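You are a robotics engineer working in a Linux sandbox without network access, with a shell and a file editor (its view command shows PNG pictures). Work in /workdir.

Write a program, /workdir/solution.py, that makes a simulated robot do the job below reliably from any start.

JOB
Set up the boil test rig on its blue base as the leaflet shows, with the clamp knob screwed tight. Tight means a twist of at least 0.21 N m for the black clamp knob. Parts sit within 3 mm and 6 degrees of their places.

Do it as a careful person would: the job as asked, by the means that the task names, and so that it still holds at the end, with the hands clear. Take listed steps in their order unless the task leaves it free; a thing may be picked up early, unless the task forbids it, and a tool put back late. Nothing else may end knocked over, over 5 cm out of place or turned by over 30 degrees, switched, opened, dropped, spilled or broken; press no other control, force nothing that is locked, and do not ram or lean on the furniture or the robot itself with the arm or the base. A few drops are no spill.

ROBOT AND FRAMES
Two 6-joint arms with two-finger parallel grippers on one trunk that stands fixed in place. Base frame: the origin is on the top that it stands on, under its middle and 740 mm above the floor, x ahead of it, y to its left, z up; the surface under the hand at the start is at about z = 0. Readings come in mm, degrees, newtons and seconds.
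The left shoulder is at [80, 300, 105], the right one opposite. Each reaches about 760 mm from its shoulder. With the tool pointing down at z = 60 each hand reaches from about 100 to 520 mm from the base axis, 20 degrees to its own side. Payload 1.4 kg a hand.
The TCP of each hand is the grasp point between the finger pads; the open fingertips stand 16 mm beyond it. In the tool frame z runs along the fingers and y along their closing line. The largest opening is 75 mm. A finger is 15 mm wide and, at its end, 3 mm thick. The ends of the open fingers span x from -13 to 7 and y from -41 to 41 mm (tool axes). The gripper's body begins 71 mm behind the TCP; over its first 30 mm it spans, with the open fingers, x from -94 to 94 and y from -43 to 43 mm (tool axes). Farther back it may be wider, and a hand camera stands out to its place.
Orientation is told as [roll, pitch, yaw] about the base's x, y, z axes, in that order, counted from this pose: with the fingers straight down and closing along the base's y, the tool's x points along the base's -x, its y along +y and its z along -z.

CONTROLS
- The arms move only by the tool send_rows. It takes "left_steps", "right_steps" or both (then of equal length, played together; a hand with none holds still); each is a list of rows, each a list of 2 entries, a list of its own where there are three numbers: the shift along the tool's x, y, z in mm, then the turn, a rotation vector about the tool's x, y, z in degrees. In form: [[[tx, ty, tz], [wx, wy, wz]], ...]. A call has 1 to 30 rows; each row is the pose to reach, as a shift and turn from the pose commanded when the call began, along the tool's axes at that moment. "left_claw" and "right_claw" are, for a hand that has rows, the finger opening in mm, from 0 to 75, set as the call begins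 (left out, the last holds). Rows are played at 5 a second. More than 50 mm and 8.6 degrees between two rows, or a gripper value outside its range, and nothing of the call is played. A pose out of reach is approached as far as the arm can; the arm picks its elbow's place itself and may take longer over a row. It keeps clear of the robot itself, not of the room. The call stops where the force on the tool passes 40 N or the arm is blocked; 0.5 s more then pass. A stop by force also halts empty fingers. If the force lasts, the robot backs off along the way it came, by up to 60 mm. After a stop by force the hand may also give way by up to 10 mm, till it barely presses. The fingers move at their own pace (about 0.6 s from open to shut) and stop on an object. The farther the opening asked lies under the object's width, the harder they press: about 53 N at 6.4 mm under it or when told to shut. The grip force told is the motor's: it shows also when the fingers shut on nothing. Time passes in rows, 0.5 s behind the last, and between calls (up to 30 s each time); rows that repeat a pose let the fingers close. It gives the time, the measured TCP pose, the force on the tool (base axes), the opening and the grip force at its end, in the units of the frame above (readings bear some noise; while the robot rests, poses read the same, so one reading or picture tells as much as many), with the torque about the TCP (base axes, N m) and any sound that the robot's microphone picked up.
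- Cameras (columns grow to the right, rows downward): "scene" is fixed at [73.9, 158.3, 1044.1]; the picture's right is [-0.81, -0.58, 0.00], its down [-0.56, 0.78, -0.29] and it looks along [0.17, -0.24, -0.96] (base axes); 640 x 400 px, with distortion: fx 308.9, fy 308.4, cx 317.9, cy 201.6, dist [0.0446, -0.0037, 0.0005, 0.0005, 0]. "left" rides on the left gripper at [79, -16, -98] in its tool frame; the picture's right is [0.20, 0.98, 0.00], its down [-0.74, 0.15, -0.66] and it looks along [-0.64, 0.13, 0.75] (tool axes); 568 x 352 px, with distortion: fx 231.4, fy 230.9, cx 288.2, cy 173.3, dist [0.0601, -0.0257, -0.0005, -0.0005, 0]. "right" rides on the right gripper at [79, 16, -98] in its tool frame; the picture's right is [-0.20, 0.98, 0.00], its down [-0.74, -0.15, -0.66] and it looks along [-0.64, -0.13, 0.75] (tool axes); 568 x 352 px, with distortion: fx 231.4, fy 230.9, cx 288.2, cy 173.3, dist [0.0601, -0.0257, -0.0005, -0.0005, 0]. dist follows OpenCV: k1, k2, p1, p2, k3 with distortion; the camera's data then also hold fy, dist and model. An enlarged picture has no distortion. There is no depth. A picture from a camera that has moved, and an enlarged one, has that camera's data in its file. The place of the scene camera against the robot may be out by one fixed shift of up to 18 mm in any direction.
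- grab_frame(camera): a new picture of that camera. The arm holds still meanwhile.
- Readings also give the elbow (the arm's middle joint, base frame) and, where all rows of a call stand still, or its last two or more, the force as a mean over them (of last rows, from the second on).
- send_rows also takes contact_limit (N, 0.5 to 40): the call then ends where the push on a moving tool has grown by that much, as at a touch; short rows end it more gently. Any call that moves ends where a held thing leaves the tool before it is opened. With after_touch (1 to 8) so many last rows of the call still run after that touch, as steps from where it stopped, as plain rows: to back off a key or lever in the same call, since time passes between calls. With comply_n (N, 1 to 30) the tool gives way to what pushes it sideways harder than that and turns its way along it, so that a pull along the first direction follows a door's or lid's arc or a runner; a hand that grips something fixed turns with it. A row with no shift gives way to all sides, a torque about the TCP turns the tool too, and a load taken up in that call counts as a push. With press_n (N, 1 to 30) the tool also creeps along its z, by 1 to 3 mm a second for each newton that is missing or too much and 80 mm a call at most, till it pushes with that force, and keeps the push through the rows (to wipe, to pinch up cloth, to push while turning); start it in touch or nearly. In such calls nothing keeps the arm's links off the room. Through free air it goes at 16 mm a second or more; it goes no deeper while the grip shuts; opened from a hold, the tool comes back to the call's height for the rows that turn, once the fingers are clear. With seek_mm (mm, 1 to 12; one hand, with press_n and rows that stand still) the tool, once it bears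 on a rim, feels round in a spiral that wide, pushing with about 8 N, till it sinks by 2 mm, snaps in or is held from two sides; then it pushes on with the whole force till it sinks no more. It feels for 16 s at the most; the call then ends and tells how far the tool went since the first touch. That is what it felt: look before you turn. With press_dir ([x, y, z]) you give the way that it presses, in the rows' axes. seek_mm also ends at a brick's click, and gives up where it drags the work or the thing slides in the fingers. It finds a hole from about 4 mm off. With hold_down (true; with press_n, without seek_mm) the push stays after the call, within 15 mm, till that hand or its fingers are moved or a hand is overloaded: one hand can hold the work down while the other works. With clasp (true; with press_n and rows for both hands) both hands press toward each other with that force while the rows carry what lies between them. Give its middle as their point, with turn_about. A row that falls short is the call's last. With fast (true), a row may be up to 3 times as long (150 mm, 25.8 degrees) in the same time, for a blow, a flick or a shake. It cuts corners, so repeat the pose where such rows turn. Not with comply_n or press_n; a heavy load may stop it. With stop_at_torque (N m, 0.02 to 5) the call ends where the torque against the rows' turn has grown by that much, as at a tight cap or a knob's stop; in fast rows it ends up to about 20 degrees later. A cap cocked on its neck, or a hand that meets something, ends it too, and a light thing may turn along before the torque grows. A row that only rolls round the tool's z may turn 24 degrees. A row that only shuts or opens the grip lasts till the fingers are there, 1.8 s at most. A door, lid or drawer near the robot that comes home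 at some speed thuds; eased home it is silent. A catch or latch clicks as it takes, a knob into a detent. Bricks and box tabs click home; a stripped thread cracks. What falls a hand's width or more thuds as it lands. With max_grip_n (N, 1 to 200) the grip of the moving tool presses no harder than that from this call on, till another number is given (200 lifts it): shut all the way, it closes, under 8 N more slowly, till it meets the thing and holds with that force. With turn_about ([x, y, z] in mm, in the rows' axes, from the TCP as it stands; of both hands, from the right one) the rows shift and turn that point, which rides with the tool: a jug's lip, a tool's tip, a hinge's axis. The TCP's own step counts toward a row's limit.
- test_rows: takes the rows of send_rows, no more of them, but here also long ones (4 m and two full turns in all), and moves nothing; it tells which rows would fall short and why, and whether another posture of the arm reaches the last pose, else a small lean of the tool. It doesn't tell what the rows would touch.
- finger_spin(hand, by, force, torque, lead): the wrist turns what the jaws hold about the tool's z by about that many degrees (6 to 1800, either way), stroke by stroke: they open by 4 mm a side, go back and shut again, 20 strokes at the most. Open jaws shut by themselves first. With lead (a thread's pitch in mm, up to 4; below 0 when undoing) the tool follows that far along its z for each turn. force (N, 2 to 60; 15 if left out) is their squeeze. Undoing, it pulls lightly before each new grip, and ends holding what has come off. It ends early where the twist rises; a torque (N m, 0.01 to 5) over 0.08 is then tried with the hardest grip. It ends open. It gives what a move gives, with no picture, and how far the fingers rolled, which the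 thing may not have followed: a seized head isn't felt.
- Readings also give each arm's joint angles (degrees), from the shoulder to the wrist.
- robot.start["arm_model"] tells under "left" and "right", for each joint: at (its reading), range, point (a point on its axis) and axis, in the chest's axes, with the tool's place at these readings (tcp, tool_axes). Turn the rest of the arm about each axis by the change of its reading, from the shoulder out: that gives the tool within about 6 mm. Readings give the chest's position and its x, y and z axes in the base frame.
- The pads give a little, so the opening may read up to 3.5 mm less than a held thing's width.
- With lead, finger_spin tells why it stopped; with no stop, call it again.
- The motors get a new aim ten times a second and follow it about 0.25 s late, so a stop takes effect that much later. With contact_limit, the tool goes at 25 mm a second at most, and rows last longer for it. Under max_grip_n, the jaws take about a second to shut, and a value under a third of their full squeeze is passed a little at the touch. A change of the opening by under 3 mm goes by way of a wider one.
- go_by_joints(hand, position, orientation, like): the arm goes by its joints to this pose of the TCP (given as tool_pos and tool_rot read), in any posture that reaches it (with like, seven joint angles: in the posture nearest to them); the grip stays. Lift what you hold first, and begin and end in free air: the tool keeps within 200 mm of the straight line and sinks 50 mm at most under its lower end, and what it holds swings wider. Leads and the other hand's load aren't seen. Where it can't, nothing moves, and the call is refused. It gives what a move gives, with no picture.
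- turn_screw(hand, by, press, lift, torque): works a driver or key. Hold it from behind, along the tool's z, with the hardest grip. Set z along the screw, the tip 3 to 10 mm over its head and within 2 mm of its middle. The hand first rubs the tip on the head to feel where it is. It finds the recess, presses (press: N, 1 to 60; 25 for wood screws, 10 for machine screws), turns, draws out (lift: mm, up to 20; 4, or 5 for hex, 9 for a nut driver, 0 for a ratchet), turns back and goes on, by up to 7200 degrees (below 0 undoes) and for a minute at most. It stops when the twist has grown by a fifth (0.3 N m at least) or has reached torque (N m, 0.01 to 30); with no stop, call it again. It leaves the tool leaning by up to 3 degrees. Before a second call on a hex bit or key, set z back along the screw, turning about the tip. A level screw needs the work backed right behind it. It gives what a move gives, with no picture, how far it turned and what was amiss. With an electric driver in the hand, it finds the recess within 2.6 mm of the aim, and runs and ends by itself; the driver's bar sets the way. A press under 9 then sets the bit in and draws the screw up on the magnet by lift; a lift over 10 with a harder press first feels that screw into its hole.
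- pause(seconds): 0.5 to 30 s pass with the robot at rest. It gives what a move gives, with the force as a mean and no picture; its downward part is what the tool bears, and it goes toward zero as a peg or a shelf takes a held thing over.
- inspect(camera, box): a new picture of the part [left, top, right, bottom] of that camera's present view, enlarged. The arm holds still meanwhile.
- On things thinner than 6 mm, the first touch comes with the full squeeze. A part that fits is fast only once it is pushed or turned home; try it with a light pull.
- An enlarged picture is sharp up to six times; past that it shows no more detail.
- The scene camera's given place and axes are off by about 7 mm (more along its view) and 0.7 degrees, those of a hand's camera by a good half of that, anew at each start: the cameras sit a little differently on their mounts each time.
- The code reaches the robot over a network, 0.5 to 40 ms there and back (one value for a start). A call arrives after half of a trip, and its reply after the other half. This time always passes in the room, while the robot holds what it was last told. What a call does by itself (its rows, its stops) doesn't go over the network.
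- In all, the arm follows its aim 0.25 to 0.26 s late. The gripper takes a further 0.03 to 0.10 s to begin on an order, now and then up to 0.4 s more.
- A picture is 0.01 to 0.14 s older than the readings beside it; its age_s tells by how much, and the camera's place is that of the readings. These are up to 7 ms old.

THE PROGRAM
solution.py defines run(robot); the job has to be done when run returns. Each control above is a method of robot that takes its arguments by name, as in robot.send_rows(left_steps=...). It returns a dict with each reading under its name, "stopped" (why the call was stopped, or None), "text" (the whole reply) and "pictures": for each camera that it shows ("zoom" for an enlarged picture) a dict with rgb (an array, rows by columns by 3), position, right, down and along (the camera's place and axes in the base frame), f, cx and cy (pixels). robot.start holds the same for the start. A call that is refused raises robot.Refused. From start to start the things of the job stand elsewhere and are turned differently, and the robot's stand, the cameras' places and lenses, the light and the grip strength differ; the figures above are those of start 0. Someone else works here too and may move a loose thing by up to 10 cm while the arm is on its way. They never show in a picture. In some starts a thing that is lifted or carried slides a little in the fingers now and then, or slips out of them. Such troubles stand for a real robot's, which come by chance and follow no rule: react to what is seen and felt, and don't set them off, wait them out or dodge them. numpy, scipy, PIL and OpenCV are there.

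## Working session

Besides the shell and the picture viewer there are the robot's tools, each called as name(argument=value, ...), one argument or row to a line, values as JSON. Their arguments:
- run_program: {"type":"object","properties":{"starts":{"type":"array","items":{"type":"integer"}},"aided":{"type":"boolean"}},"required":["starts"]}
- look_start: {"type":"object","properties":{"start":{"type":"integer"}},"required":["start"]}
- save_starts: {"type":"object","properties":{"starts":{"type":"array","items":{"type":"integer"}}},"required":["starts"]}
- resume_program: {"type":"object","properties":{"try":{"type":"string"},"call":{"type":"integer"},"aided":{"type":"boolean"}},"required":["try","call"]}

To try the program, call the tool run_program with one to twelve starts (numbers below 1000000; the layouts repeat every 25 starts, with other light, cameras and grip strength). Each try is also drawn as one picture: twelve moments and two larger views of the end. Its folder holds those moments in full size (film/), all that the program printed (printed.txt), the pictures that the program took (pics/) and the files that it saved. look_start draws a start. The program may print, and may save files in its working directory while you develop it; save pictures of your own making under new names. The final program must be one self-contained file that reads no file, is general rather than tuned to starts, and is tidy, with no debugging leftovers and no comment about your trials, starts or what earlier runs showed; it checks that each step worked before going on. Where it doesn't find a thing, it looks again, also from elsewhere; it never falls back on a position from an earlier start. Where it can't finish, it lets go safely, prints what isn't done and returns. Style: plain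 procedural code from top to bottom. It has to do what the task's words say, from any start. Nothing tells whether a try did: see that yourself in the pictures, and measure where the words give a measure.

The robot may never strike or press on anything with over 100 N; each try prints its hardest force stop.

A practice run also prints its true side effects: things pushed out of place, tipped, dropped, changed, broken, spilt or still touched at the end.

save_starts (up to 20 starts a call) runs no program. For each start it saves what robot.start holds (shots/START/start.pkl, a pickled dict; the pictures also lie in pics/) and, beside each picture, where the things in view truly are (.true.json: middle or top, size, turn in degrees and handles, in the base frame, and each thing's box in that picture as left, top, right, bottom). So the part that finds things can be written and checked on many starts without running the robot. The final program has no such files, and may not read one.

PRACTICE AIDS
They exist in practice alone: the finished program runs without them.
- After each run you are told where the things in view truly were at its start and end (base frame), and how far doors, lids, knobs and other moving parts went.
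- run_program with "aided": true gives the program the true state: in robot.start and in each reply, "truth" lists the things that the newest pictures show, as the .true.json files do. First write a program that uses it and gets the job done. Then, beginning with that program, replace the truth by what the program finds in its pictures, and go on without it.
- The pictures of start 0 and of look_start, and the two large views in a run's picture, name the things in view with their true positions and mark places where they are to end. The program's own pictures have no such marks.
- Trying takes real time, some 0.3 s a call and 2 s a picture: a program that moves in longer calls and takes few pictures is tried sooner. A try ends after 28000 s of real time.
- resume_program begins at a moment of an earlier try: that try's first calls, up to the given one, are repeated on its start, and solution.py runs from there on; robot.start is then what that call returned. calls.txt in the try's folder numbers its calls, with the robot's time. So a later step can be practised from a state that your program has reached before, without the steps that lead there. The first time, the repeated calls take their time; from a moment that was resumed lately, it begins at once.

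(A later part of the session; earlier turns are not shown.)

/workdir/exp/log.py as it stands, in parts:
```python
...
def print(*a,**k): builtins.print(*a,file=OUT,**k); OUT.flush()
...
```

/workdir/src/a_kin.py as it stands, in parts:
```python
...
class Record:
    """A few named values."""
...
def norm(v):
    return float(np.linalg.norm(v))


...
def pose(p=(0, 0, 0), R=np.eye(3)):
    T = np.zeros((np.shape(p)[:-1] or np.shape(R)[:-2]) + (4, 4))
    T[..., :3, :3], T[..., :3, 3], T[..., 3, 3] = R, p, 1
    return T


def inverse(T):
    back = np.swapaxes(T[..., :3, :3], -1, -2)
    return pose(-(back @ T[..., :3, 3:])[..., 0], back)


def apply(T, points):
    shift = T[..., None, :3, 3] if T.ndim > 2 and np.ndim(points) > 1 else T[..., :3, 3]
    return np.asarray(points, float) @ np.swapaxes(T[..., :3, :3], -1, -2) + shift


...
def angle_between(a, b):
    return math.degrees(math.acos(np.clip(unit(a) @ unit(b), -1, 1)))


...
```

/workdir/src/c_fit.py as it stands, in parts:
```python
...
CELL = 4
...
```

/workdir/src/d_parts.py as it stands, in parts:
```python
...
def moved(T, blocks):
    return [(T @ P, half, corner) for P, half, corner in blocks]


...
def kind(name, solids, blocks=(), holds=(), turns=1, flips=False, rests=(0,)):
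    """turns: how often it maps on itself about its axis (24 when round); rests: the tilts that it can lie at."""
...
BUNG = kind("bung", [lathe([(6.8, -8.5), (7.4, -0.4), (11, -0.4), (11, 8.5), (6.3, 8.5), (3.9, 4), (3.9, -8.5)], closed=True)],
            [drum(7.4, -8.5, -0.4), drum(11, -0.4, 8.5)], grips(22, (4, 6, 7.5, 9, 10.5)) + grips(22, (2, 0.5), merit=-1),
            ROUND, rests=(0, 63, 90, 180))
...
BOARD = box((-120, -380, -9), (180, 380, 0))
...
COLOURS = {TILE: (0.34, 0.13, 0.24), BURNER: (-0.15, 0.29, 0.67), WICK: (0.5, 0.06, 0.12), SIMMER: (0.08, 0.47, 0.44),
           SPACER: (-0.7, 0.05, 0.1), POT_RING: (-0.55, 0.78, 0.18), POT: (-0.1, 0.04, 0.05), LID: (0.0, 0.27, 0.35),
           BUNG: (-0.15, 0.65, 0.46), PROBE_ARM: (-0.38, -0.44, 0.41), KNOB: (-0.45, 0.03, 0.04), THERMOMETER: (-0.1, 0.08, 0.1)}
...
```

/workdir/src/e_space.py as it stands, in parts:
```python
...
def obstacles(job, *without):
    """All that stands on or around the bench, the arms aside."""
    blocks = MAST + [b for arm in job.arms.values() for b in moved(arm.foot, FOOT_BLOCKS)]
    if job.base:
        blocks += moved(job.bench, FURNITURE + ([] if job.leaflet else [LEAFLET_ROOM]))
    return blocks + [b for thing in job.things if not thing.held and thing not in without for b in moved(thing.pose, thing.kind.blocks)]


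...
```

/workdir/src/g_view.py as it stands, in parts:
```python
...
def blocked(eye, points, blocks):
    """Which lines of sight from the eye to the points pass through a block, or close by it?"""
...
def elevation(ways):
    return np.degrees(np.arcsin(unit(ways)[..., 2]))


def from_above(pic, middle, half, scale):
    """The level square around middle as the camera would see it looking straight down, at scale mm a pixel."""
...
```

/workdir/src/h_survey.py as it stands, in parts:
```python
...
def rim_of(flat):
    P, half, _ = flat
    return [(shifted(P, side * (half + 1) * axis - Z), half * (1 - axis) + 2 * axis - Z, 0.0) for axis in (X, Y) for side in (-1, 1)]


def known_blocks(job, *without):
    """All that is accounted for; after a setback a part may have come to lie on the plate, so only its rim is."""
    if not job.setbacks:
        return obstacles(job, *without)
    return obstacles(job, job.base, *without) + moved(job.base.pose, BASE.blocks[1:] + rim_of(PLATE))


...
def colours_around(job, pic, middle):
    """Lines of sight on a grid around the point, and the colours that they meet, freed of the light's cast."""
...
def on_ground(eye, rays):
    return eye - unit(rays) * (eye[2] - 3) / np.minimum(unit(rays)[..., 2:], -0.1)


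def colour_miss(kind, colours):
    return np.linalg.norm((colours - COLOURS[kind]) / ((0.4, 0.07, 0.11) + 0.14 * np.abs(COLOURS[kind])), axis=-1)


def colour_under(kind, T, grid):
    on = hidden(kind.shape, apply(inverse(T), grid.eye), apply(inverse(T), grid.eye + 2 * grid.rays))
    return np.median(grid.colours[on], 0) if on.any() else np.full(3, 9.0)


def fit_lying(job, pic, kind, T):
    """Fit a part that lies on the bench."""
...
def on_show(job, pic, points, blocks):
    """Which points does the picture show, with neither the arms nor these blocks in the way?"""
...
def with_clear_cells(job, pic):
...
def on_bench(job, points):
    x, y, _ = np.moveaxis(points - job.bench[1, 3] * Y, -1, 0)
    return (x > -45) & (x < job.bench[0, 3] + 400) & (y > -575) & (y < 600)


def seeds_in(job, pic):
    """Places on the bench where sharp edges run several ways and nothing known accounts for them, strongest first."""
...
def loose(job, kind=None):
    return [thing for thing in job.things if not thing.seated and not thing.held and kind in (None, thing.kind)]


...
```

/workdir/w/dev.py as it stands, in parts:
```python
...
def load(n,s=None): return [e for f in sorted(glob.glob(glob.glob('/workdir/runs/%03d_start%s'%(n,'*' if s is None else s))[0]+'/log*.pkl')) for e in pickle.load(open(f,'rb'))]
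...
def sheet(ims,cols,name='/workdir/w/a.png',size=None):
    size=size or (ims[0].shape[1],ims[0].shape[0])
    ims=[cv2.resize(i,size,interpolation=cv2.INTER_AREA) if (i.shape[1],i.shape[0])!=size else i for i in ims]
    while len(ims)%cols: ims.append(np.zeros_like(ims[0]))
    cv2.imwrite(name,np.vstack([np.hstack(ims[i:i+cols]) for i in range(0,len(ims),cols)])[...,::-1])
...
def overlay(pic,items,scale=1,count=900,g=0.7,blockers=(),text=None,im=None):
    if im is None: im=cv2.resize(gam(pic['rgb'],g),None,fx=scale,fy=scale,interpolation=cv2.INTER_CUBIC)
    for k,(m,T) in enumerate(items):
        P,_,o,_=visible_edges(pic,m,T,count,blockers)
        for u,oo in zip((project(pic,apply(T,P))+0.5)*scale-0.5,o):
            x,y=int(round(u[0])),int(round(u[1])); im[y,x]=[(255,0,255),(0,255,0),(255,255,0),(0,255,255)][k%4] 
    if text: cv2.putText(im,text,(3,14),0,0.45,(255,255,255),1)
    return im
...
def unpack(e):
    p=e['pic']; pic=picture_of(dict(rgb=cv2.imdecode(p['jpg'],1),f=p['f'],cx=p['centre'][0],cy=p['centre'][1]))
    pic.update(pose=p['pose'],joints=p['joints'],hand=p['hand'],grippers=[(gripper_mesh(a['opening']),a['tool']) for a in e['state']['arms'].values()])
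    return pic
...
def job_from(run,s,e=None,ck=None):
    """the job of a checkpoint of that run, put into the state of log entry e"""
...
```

```bash
cd /workdir/w && cat > v40.py <<'EOF'
exec(open('show.py').read().split("\nif __name__")[0])
L=load(32,27)
B=np.array([199.,8,17])
def prep(i):
    e=L[i]; job=job_from(32,27,e,ck=9); job.setbacks=e['state']['setbacks']; job.things=[t for t in job.things if t.kind is not BUNG]
    pic=unpack(e); pic['arm']=job.arms[pic['hand']]
    return job,pic
ims=[]
for i in (1117,1128,1131,1138,1140,1142,1147,1154,1159,1163,1171,1174,1175):
    job,pic=prep(i); seeds=seeds_in(job,pic)
    sh=on_show(job,pic,apply(pose(B),1.15*BUNG.skin),obstacles(job)).mean()
    print(i,'show %.2f'%sh,[np.round(s[:2]) for s in seeds if norm(s-B)<45],len(seeds))
for i in (1118,1134,1139,1157,1160,1172,1176,1177,1178):
    job,pic=prep(i); c=with_clear_cells(job,pic)
    f=fit_lying(job,c,BUNG,pose(B+Z*0.5)); f0=fit_lying(job,pic,BUNG,pose(B+Z*0.5)); grid=colours_around(job,c,B)
    print(i,'share %.2f view %.2f | unmasked %.2f %.2f'%(f.share,f.in_view,f0.share,f0.in_view),'miss %.2f'%colour_miss(BUNG,colour_under(BUNG,f.pose,grid)),colour_under(BUNG,f.pose,grid),np.round(f.pose[:3,3],1),np.round(angle_between(f.pose[:3,2],Z)))
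    im=overlay(pic,[(BUNG.shape,inverse(pic['pose'])@f.pose)],text=str(i))
    m=cv2.resize(c['clear'].T.astype(np.uint8),None,fx=4,fy=4,interpolation=cv2.INTER_NEAREST)[:im.shape[0],:im.shape[1]]
    im[m==0]=im[m==0]//2; ims.append(im)
sheet(ims,3)
EOF
python v40.py
```

```text
1117 show 1.00 [] 0
1128 show 0.00 [] 0
1131 show 1.00 [array([209.,  13.]), array([206.,  52.])] 3
1138 show 1.00 [array([206.,  43.]), array([170.,   1.])] 2
1140 show 1.00 [array([206.,  40.]), array([170.,  -2.])] 2
1142 show 1.00 [] 2
1147 show 1.00 [array([209.,  52.])] 2
1154 show 0.00 [] 0
1159 show 1.00 [array([208.,  45.])] 1
1163 show 1.00 [array([206.,  52.])] 2
1171 show 1.00 [array([187.,   6.])] 1
1174 show 1.00 [array([208.,  42.])] 3
1175 show 1.00 [array([208.,  43.])] 4
1118 share 0.91 view 0.41 | unmasked 0.86 1.00 miss 0.62 [0.01 0.62 0.38] [200.3   7.7  17.7] 3.0
1134 share 0.90 view 0.45 | unmasked 0.86 1.00 miss 0.44 [0.01 0.66 0.42] [198.1   6.9  17.6] 3.0
1139 share 0.90 view 0.45 | unmasked 0.90 1.00 miss 0.49 [-0.    0.65  0.4 ] [197.8   7.8  17.4] 1.0
1157 share 0.88 view 0.45 | unmasked 0.90 1.00 miss 0.57 [-0.37  0.68  0.48] [197.7   6.9  17.6] 1.0
1160 share 0.90 view 0.60 | unmasked 0.92 1.00 miss 0.59 [0.05 0.67 0.4 ] [199.5   6.5  17.6] 2.0
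1172 share 0.98 view 0.37 | unmasked 0.95 1.00 miss 0.37 [-0.26  0.67  0.42] [201.7   7.5  17.5] 3.0
1176 share 0.87 view 0.54 | unmasked 0.87 1.00 miss 0.18 [-0.1   0.67  0.46] [201.6   7.7  17.6] 1.0
1177 share 0.88 view 0.51 | unmasked 0.88 1.00 miss 0.20 [-0.11  0.68  0.45] [201.7   7.7  17.6] 2.0
1178 share 0.88 view 0.54 | unmasked 0.88 1.00 miss 0.22 [-0.12  0.68  0.44] [201.7   7.8  17.7] 2.0
```

View /workdir/w/a.png

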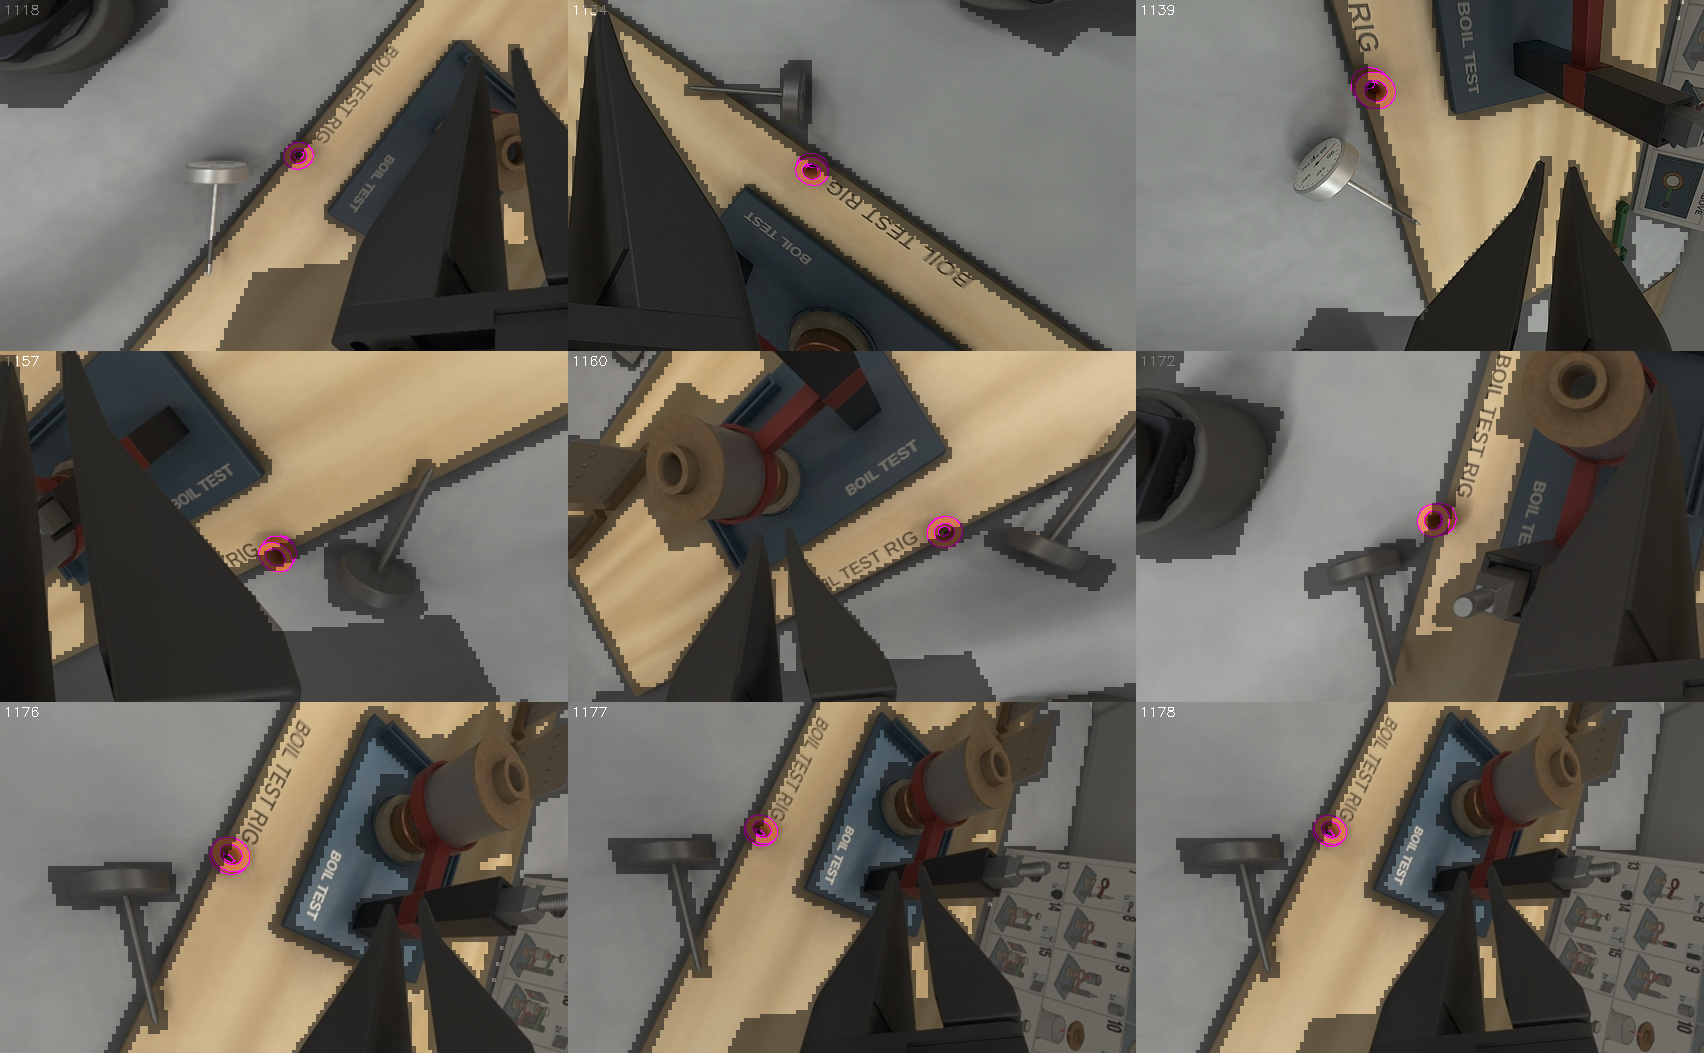

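```bash
cd /workdir/w && cat v11.py v12.py && grep -n "identify(\|with_clear_cells(" ../src/*.py && cat ed.py && cat ../src/g_view.py | sed -n 1,140p
```

```text
exec(open('dev.py').read())
LEAF=pickle.load(open('leaf.pkl','rb'))
rec=[]; _id=identify
def identify(job,pic,seed,kinds,guesses=()):
    fit=_id(job,pic,seed,kinds,guesses); eye=pic['pose'][:3,3]
    d=[norm(np.cross(unit(seed-eye),t['centre']-eye))-norm(t['size'])/2 for t in TR]; t=TR[int(np.argmin(d))] if min(d)<5 else None
    r=dict(s=s,n=n,true=t and t['kind'],got=fit and fit.kind.name,fits=[(f.kind.name,f.share,f.evidence,f.miss,f.in_view,angle_between(f.pose[:3,2],Z)) for f in job.fits])
    if t: r['vis']=on_show(job,pic,corners_around(t['centre'],[max(t['size'])/2.5]*2+[0]),obstacles(job,*loose(job))).mean()
    if fit:
        same=[t for t in TR if t['kind']==fit.kind.name]; c=apply(fit.pose,fit.kind.middle); t=min(same,key=lambda t:norm(t['centre']-c)) if same else None
        tilt=angle_between(fit.pose[:3,2],Z); tilt=min(tilt,180-tilt) if fit.kind in(WICK,SPACER) else tilt
        r.update(e=norm(t['centre']-c) if t else 999,tilt=abs(tilt-t['tilt']) if t else 0,share=fit.share,ev=fit.evidence,miss=fit.miss)
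    im=overlay(pic,[(fit.kind.shape,inverse(pic['pose'])@fit.pose)] if fit else [],1,300,.7); u=project(pic,apply(inverse(pic['pose']),seed)); px=int(pic['f']/norm(seed-eye)*130)
    cv2.circle(im,tuple(u.astype(int)),2,(0,255,255),-1); r['im']=cv2.resize(cv2.getRectSubPix(im,(px,px),tuple(u)),(170,170),interpolation=cv2.INTER_AREA); rec.append(r)
    return fit
for s in STARTS18[int(sys.argv[1])::2]:
    L=load(18,s); TR=[t for t in truth(s) if t['kind']!='draft screen']; things=None; t0=time.time(); first=None
    for n,e in enumerate([e for e in L if e.get('by')=='scan']):
        job=job_at(s,e); job.leaflet.pose=LEAF[s]; job.base.seated=job.leaflet.seated=True
        if things: job.things=things; job.base,job.leaflet=things[:2]
        before=list(job.things); scan(job,emulate(job,e)); things=job.things
        for t in before:
            if t not in things and not any(o.kind is t.kind and norm(o.pose[:3,3]-t.pose[:3,3])<15 for o in things) and any(u['kind']==t.kind.name and norm(u['centre']-apply(t.pose,t.kind.middle))<12 for u in TR): print('  lost',s,n,t.kind.name)
        if first is None and all(len(loose(job,k))>=PARTS.count(k) for k in PARTS): first=n
    print(s,'all at',first,'missing',[k.name for k in set(PARTS) if len(loose(job,k))<PARTS.count(k)],'extra',[k.name for k in set(PARTS) if len(loose(job,k))>PARTS.count(k)],round(time.time()-t0))
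pickle.dump(rec,open(f'r11_{sys.argv[1]}.pkl','wb'))
exec(open('dev.py').read())
rec=sum((pickle.load(open(f'r11_{i}.pkl','rb')) for i in (0,1)),[])
wrong=[r for r in rec if r['got'] and (r['e']>9 or r['tilt']>9) and not (r['e']==999 and r['ev']>45)]; missed=[r for r in rec if r['true'] and not r['got'] and r['vis']>.9]
print(len(rec),'found',sum(bool(r['got']) for r in rec),'wrong',len(wrong),'missed',len(missed))
for r in wrong: cv2.putText(r['im'],'%d/%d %s e%d t%d'%(r['s'],r['n'],r['got'][:6],r['e'],r['tilt']),(2,12),0,.42,(255,255,255)); cv2.putText(r['im'],'%.2f %d m%.1f'%(r['share'],r['ev'],r['miss']),(2,165),0,.42,(255,255,255))
for r in missed:
    cv2.putText(r['im'],'%d/%d miss %s'%(r['s'],r['n'],r['true'][:6]),(2,12),0,.42,(255,255,0)); f=[f for f in r['fits'] if f[0]==r['true']]
    if f: cv2.putText(r['im'],'%.2f %d m%.1f v%.1f'%max(f,key=lambda f:f[2])[1:5],(2,165),0,.42,(255,255,0))
sheet([r["im"] for r in (wrong+missed)[:50]],10)
../src/h_survey.py:99:def identify(job, pic, seed, kinds, guesses=()):
../src/h_survey.py:101:    pic = with_clear_cells(job, pic)
../src/h_survey.py:128:def with_clear_cells(job, pic):
../src/h_survey.py:145:    top = from_above(with_clear_cells(job, pic), np.append(eye[:2], 14), min(1.6 * eye[2], 480), 1.5)
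../src/h_survey.py:170:            fit = identify(job, look(job, arm, corners_around(seed, (100, 100, 0))), seed, COLOURS)
def sub(f,a,b):
    f=[p for p in __import__('glob').glob('/workdir/src/%s_*.py'%f)][0] if len(f)==1 else f
    s=open(f).read(); assert a in s,(f,a); open(f,'w').write(s.replace(a,b,1))
def cut(f,a,b,new):
    """replace from the start of a up to the start of b (b None: to the end)"""
    f=[p for p in __import__('glob').glob('/workdir/src/%s_*.py'%f)][0] if len(f)==1 else f
    s=open(f).read(); i=s.index(a); j=len(s) if b is None else s.index(b,i+1); open(f,'w').write(s[:i]+new+s[j:])


# ---------------------------------------------------------------- taking pictures

def camera_pose(arm, error, q):
    return true_tool(arm, error, q) @ arm.given_mount @ nudge(error[CAMERA_SEAT], np.zeros(3))


def look(job, arm, points=None):
    """A picture from this hand's camera, enlarged to the points if any are given."""
    if not job.at_rest:
        rest(job)
    q, size = read_joints(job, arm), arm.lens["size"]
    C = camera_pose(arm, arm.error, q)
    middle, half = size / 2, size / 2
    if points is not None:
        flat = (project(arm.lens, apply(inverse(C), points)) - arm.lens["centre"]).clip(-size, size) / arm.lens["f"]
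        uv = flat * (1 + arm.bulge * (flat ** 2).sum(1, keepdims=True).clip(0, 0.6)) * arm.lens["f"] + arm.lens["centre"]
        half = np.clip((np.ptp(uv, axis=0) / size).max(), 1 / 5.5, 1) * size / 2
        middle = np.clip((uv.min(0) + uv.max(0)) / 2, half, size - half)
    frame = [int(round(v)) for v in (*(middle - half), *(middle + half))]
    pic = picture_of(job.robot.inspect(camera=arm.hand, box=frame)["pictures"]["zoom"])
    return {**pic, "pose": C, "joints": q, "arm": arm, "grippers": grippers_of(job)}


def grippers_of(job):
    return [(gripper_mesh(opening_of(job, arm)), tool_pose(job, arm)) for arm in job.arms.values()]


def corners_around(centre, half):
    return np.array(centre) + np.array(half) * [(x, y, z) for x in (-1, 1) for y in (-1, 1) for z in (-1, 1)]


def outlooks(job, arm, middle):
    """Postures from all around that have the point in the picture beyond the fingertips, with the camera's pose in each."""
    side, slant, distance, roll, u, v = job.dice.uniform((0, 3, 170, 0, -35, -32), (360, 70, 560, 360, 35, -3), (30000, 6)).T
    R = spin(Z, side) @ spin(X, 180 - slant) @ spin(Z, roll)
    C = pose(middle - distance[:, None] * R[:, :, 2], R @ spin(X, v) @ spin(Y, u))
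    T = C @ inverse(arm.given_mount)
    q = solve_joints(arm.foot, T)
    keep = (joint_room(q) > 9) & (np.abs(q[:, 4]) < 62) & (wrist_reach(q) > LEAST_WRIST_REACH + 45) & (T[:, 2, 3] > 95) & (C[:, 0, 3] > 20)
    return q[keep], C[keep]


def in_the_open(lens, points):
    """Which points lie in the picture and clear of the nearly shut fingers?"""
    u, v = np.moveaxis(project(lens, points) - lens["centre"], -1, 0) / lens["f"]
    return in_frame(lens, points, 14) & ((v < -0.2) | (np.abs(u) > 0.3 + 0.75 * v))


def blocked(eye, points, blocks):
    """Which lines of sight from the eye to the points pass through a block, or close by it?"""
    hit, rays = np.zeros(len(points), bool), (points - eye).astype(np.float32).T
    for P, half, _ in blocks:
        start, ways = (eye - P[:3, 3]) @ P[:3, :3], P[:3, :3].T.astype(np.float32) @ rays + 1e-6
        a, b = ((side * (half + 2) - start).astype(np.float32)[:, None] / ways for side in (-1, 1))
        hit |= np.maximum(np.minimum(a, b).max(0), 0) < np.minimum(np.maximum(a, b).min(0), 1)
    return hit


def best_views(job, arms, points, liking, without=None, keep_off=(), margin=MARGIN, checks=40):
    """Free postures that show the points, as (arm, posture), best first; liking rates postures and eyes."""
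    rated = []
    for arm in arms:
        q, C = outlooks(job, arm, points.mean(0))
        if not len(q):
            continue
        shown = in_the_open(arm.lens, (points - C[:, None, :3, 3]) @ C[:, :3, :3]).mean(1)
        score = 6 * shown + liking(arm, q, C[:, :3, 3]) - sweep(q, posture(job, arm)) / 1500
        best = np.argsort(-score)[:600]
        other = other_arm(job, arm)
        idle = arm_blocks(other, other.home if len(arms) > 1 else posture(job, other), opening_of(job, other))
        room = arm_clearance(arm, q[best], hand_balls(arm, NARROW), stacked([OVER_LOOSE_PARTS, *obstacles(job), *idle, *keep_off]), margin)
        for k in best[(room >= margin) & (room_of(arm, q[best]) > 3)][:checks]:
            hiding = obstacles(job, without) + idle + arm_blocks(arm, q[k])[4:]
            rated.append((score[k] - 6 * blocked(C[k, :3, 3], points, hiding).mean(), arm, q[k]))
    return [(arm, q) for _, arm, q in sorted(rated, key=lambda entry: -entry[0])]


def take_view(job, views, clear_other=True):
    """Go to the first of the views that there is a way to; gives the arm."""
    for arm, q in views[:4]:
        try:
            if clear_other:
                go_home(job, other_arm(job, arm))
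            if sweep(q, posture(job, arm)) > 20:
                travel(job, arm, q, NARROW)
            return arm
        except Trouble:
            continue
    raise Trouble("no place to look from")


def elevation(ways):
    return np.degrees(np.arcsin(unit(ways)[..., 2]))


def from_above(pic, middle, half, scale):
    """The level square around middle as the camera would see it looking straight down, at scale mm a pixel."""
    eye, steps = pic["pose"][:3, 3], np.arange(-int(half / scale), int(half / scale) + 1) * scale
    spots = middle + np.stack(np.meshgrid(steps, -steps, [0]), -1)[:, :, 0]
    seen = apply(inverse(pic["pose"]), spots)
    return {"tone": sample(pic["tone"], project(pic, seen)), "shown": in_frame(pic, seen, 1), "spots": spots, "scale": scale,
            "pose": pose(eye, np.diag([1.0, -1, -1])), "f": (eye - middle)[2] / scale, "centre": (eye - spots[0, 0])[:2] * [1, -1] / scale}


def sights_of(job, pics, *without):
    """What fit_pose needs of pictures: also the things that may stand in the way."""
    blockers = [(thing.kind.shape, thing.pose) for thing in job.things if thing not in without]
    return [(pic, pic["pose"], blockers + pic["grippers"]) for pic in pics]


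def slid(pic, T, middle, pixels):
    """The pose swung about the camera so that its middle moves by these pixels."""
    seen = apply(inverse(pic["pose"]) @ T, middle)
    swing = np.degrees(np.cross(unit(seen), unit(seen + np.append(pixels, 0) * seen[2] / pic["f"])))
    return turned(T, pic["pose"][:3, :3] @ swing, pic["pose"][:3, 3])


# ---------------------------------------------------------------- the blue base and calibration

BOARD_TOP = 9.0
# Straight ahead of the shoulder, pointing down, the fingertips lie within millimetres of their reading.
WORK_POSTURES = np.array([(0, 25, -16, 81, 0, 0), (0, -2, 30, 62, 0, 0)], float)


def fit_base(pics, T, pixels):
    """The base's pose near T as these pictures from one place show it."""
    sights = [(pic, pic["pose"], pic["grippers"]) for pic in pics]
    shifts = [best_shifts(pics[0], BASE, [inverse(pics[0]["pose"]) @ T], pixels, shrink)[0][1] for shrink in (2, 4)]
    fits = [fit_pose(BASE.shape, slid(pics[0], T, BASE.middle, shift), sights[:1], held_by(15, 4), (14, 8, 4, 2.5), 500) for shift in shifts]
    best = max(fits, key=lambda fit: fit.share)
    fine = fit_pose(BENCH, best.pose, sights, held_by(15, 4), (6, 3.5, 2), 1200)
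    return Record(pose=fine.pose, share=best.share, told=fine.told)


def spot_base(pic):
    """Look for a blue plate of the right size on a ground of another colour; gives its pose or None."""
    top = from_above(pic, np.array([370, 0, BOARD_TOP + 14]), 620, 6.0)
    blue, shown = top["tone"][..., 2] - top["tone"][..., 0], top["shown"] & (np.abs(top["spots"][..., 0] - 370) < 330)
```

```bash
cd /workdir/w && cat > v41.py <<'EOF'
exec(open('show.py').read().split("\nif __name__")[0])
def cells(job,pic,extra):
    uv = np.stack(np.meshgrid(*(np.arange(0, size, CELL) for size in pic["size"]), indexing="ij"), -1) + (CELL - 1) / 2
    rays = np.concatenate([uv - pic["centre"], np.full(uv.shape[:2] + (1,), pic["f"])], -1) @ pic["pose"][:3, :3].T
    points = on_ground(pic["pose"][:3, 3], rays)
    clear = on_bench(job, points)
    clear[clear] = on_show(job, pic, points[clear], known_blocks(job) + extra)
    return {**pic, "clear": cv2.erode(clear.astype(np.uint8), np.ones((2, 2))) > 0}
def seeds2(job,pic,rim,apart,sig=8,thr=0.055):
    eye = pic["pose"][:3, 3]
    top = from_above(cells(job,pic,moved(job.bench,rim_of(BOARD)) if rim else []), np.append(eye[:2], 14), min(1.6 * eye[2], 480), 1.5)
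    shown = cv2.erode((top["shown"] & (elevation(eye - top["spots"]) > 32)).astype(np.uint8), np.ones((3, 3)))
    sharp = top["tone"] - cv2.GaussianBlur(top["tone"], (0, 0), 2.0)
    gx, gy = (cv2.Sobel(sharp, cv2.CV_32F, dx, 1 - dx, scale=0.25) for dx in (1, 0))
    xx, xy, yy = (gx * gx).sum(2), (gx * gy).sum(2), (gy * gy).sum(2)
    xx, xy, yy = [cv2.GaussianBlur(part * shown / (xx + yy + 0.07 ** 2), (0, 0), sig) for part in (xx, xy, yy)]
    crossing = (xx + yy - np.hypot(xx - yy, 2 * xy)) / 2
    if not apart:
        peaks = (crossing == cv2.dilate(crossing, np.ones((21, 21)))) & (crossing > thr)
        return top["spots"][peaks][np.argsort(-crossing[peaks])]
    spots,strength,seeds=top['spots'][crossing>thr],crossing[crossing>thr],[]
    while len(spots):
        seeds.append(spots[strength.argmax()]); far=np.linalg.norm(spots-seeds[-1],axis=1)>apart; spots,strength=spots[far],strength[far]
    return np.array(seeds).reshape(-1,3)
V=[(1,0),(0,0),(0,30),(0,36),(1,30)]
tot=np.zeros((len(V),4))
for s in (26,27,34,46):
    L=load(32,s)
    for i,e in enumerate(L):
        if e['tag']=='pic' and e['by']=='scan' and e['pic']['f']<240 and (i%2==0 or s==27):
            job=job_from(32,s,e,ck=9); job.setbacks=e['state']['setbacks']
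            pic=unpack(e); pic['arm']=job.arms[pic['hand']]; eye=pic['pose'][:3,3]
            if s==27 and 1100<i<1180 and not loose(job,BUNG): job.things.append(Record(kind=BUNG,pose=pose((199,8,17.5)),held=False,seated=False))
            stale=[t for t in loose(job) if t.kind in COLOURS and elevation(eye-t.pose[:3,3])>40 and on_show(job,pic,apply(t.pose,1.15*t.kind.skin),obstacles(job,t)).all()]
            if not stale: continue
            job.things=[t for t in job.things if t not in stale]
            for k,v in enumerate(V):
                S=seeds2(job,pic,*v); S=np.array(S).reshape(-1,3)
                on=[blocked(eye,2*S-eye,moved(t.pose,t.kind.blocks)) if len(S) else np.zeros(0,bool) for t in stale]
                near=[len(S) and (np.linalg.norm(S-apply(t.pose,t.kind.middle),axis=1)<t.kind.radius+8).any() for t in stale]
                tot[k]+=(1,len(stale),sum(map(bool,near)),(~np.any(on,0)).sum())
                if k==2 and not all(near): print(s,i,[t.kind.name for t,n in zip(stale,near) if not n])
print(np.c_[V,tot])
EOF
time python v41.py
```

```text
34 74 ['wick']
[[  1.   0.  77. 119. 105.  84.]
 [  0.   0.  77. 119. 116. 134.]
 [  0.  30.  77. 119. 118. 603.]
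 [  0.  36.  77. 119. 118. 410.]
 [  1.  30.  77. 119. 115. 375.]]
real	0m48.490s
user	1m20.976s
sys	0m2.497s
```

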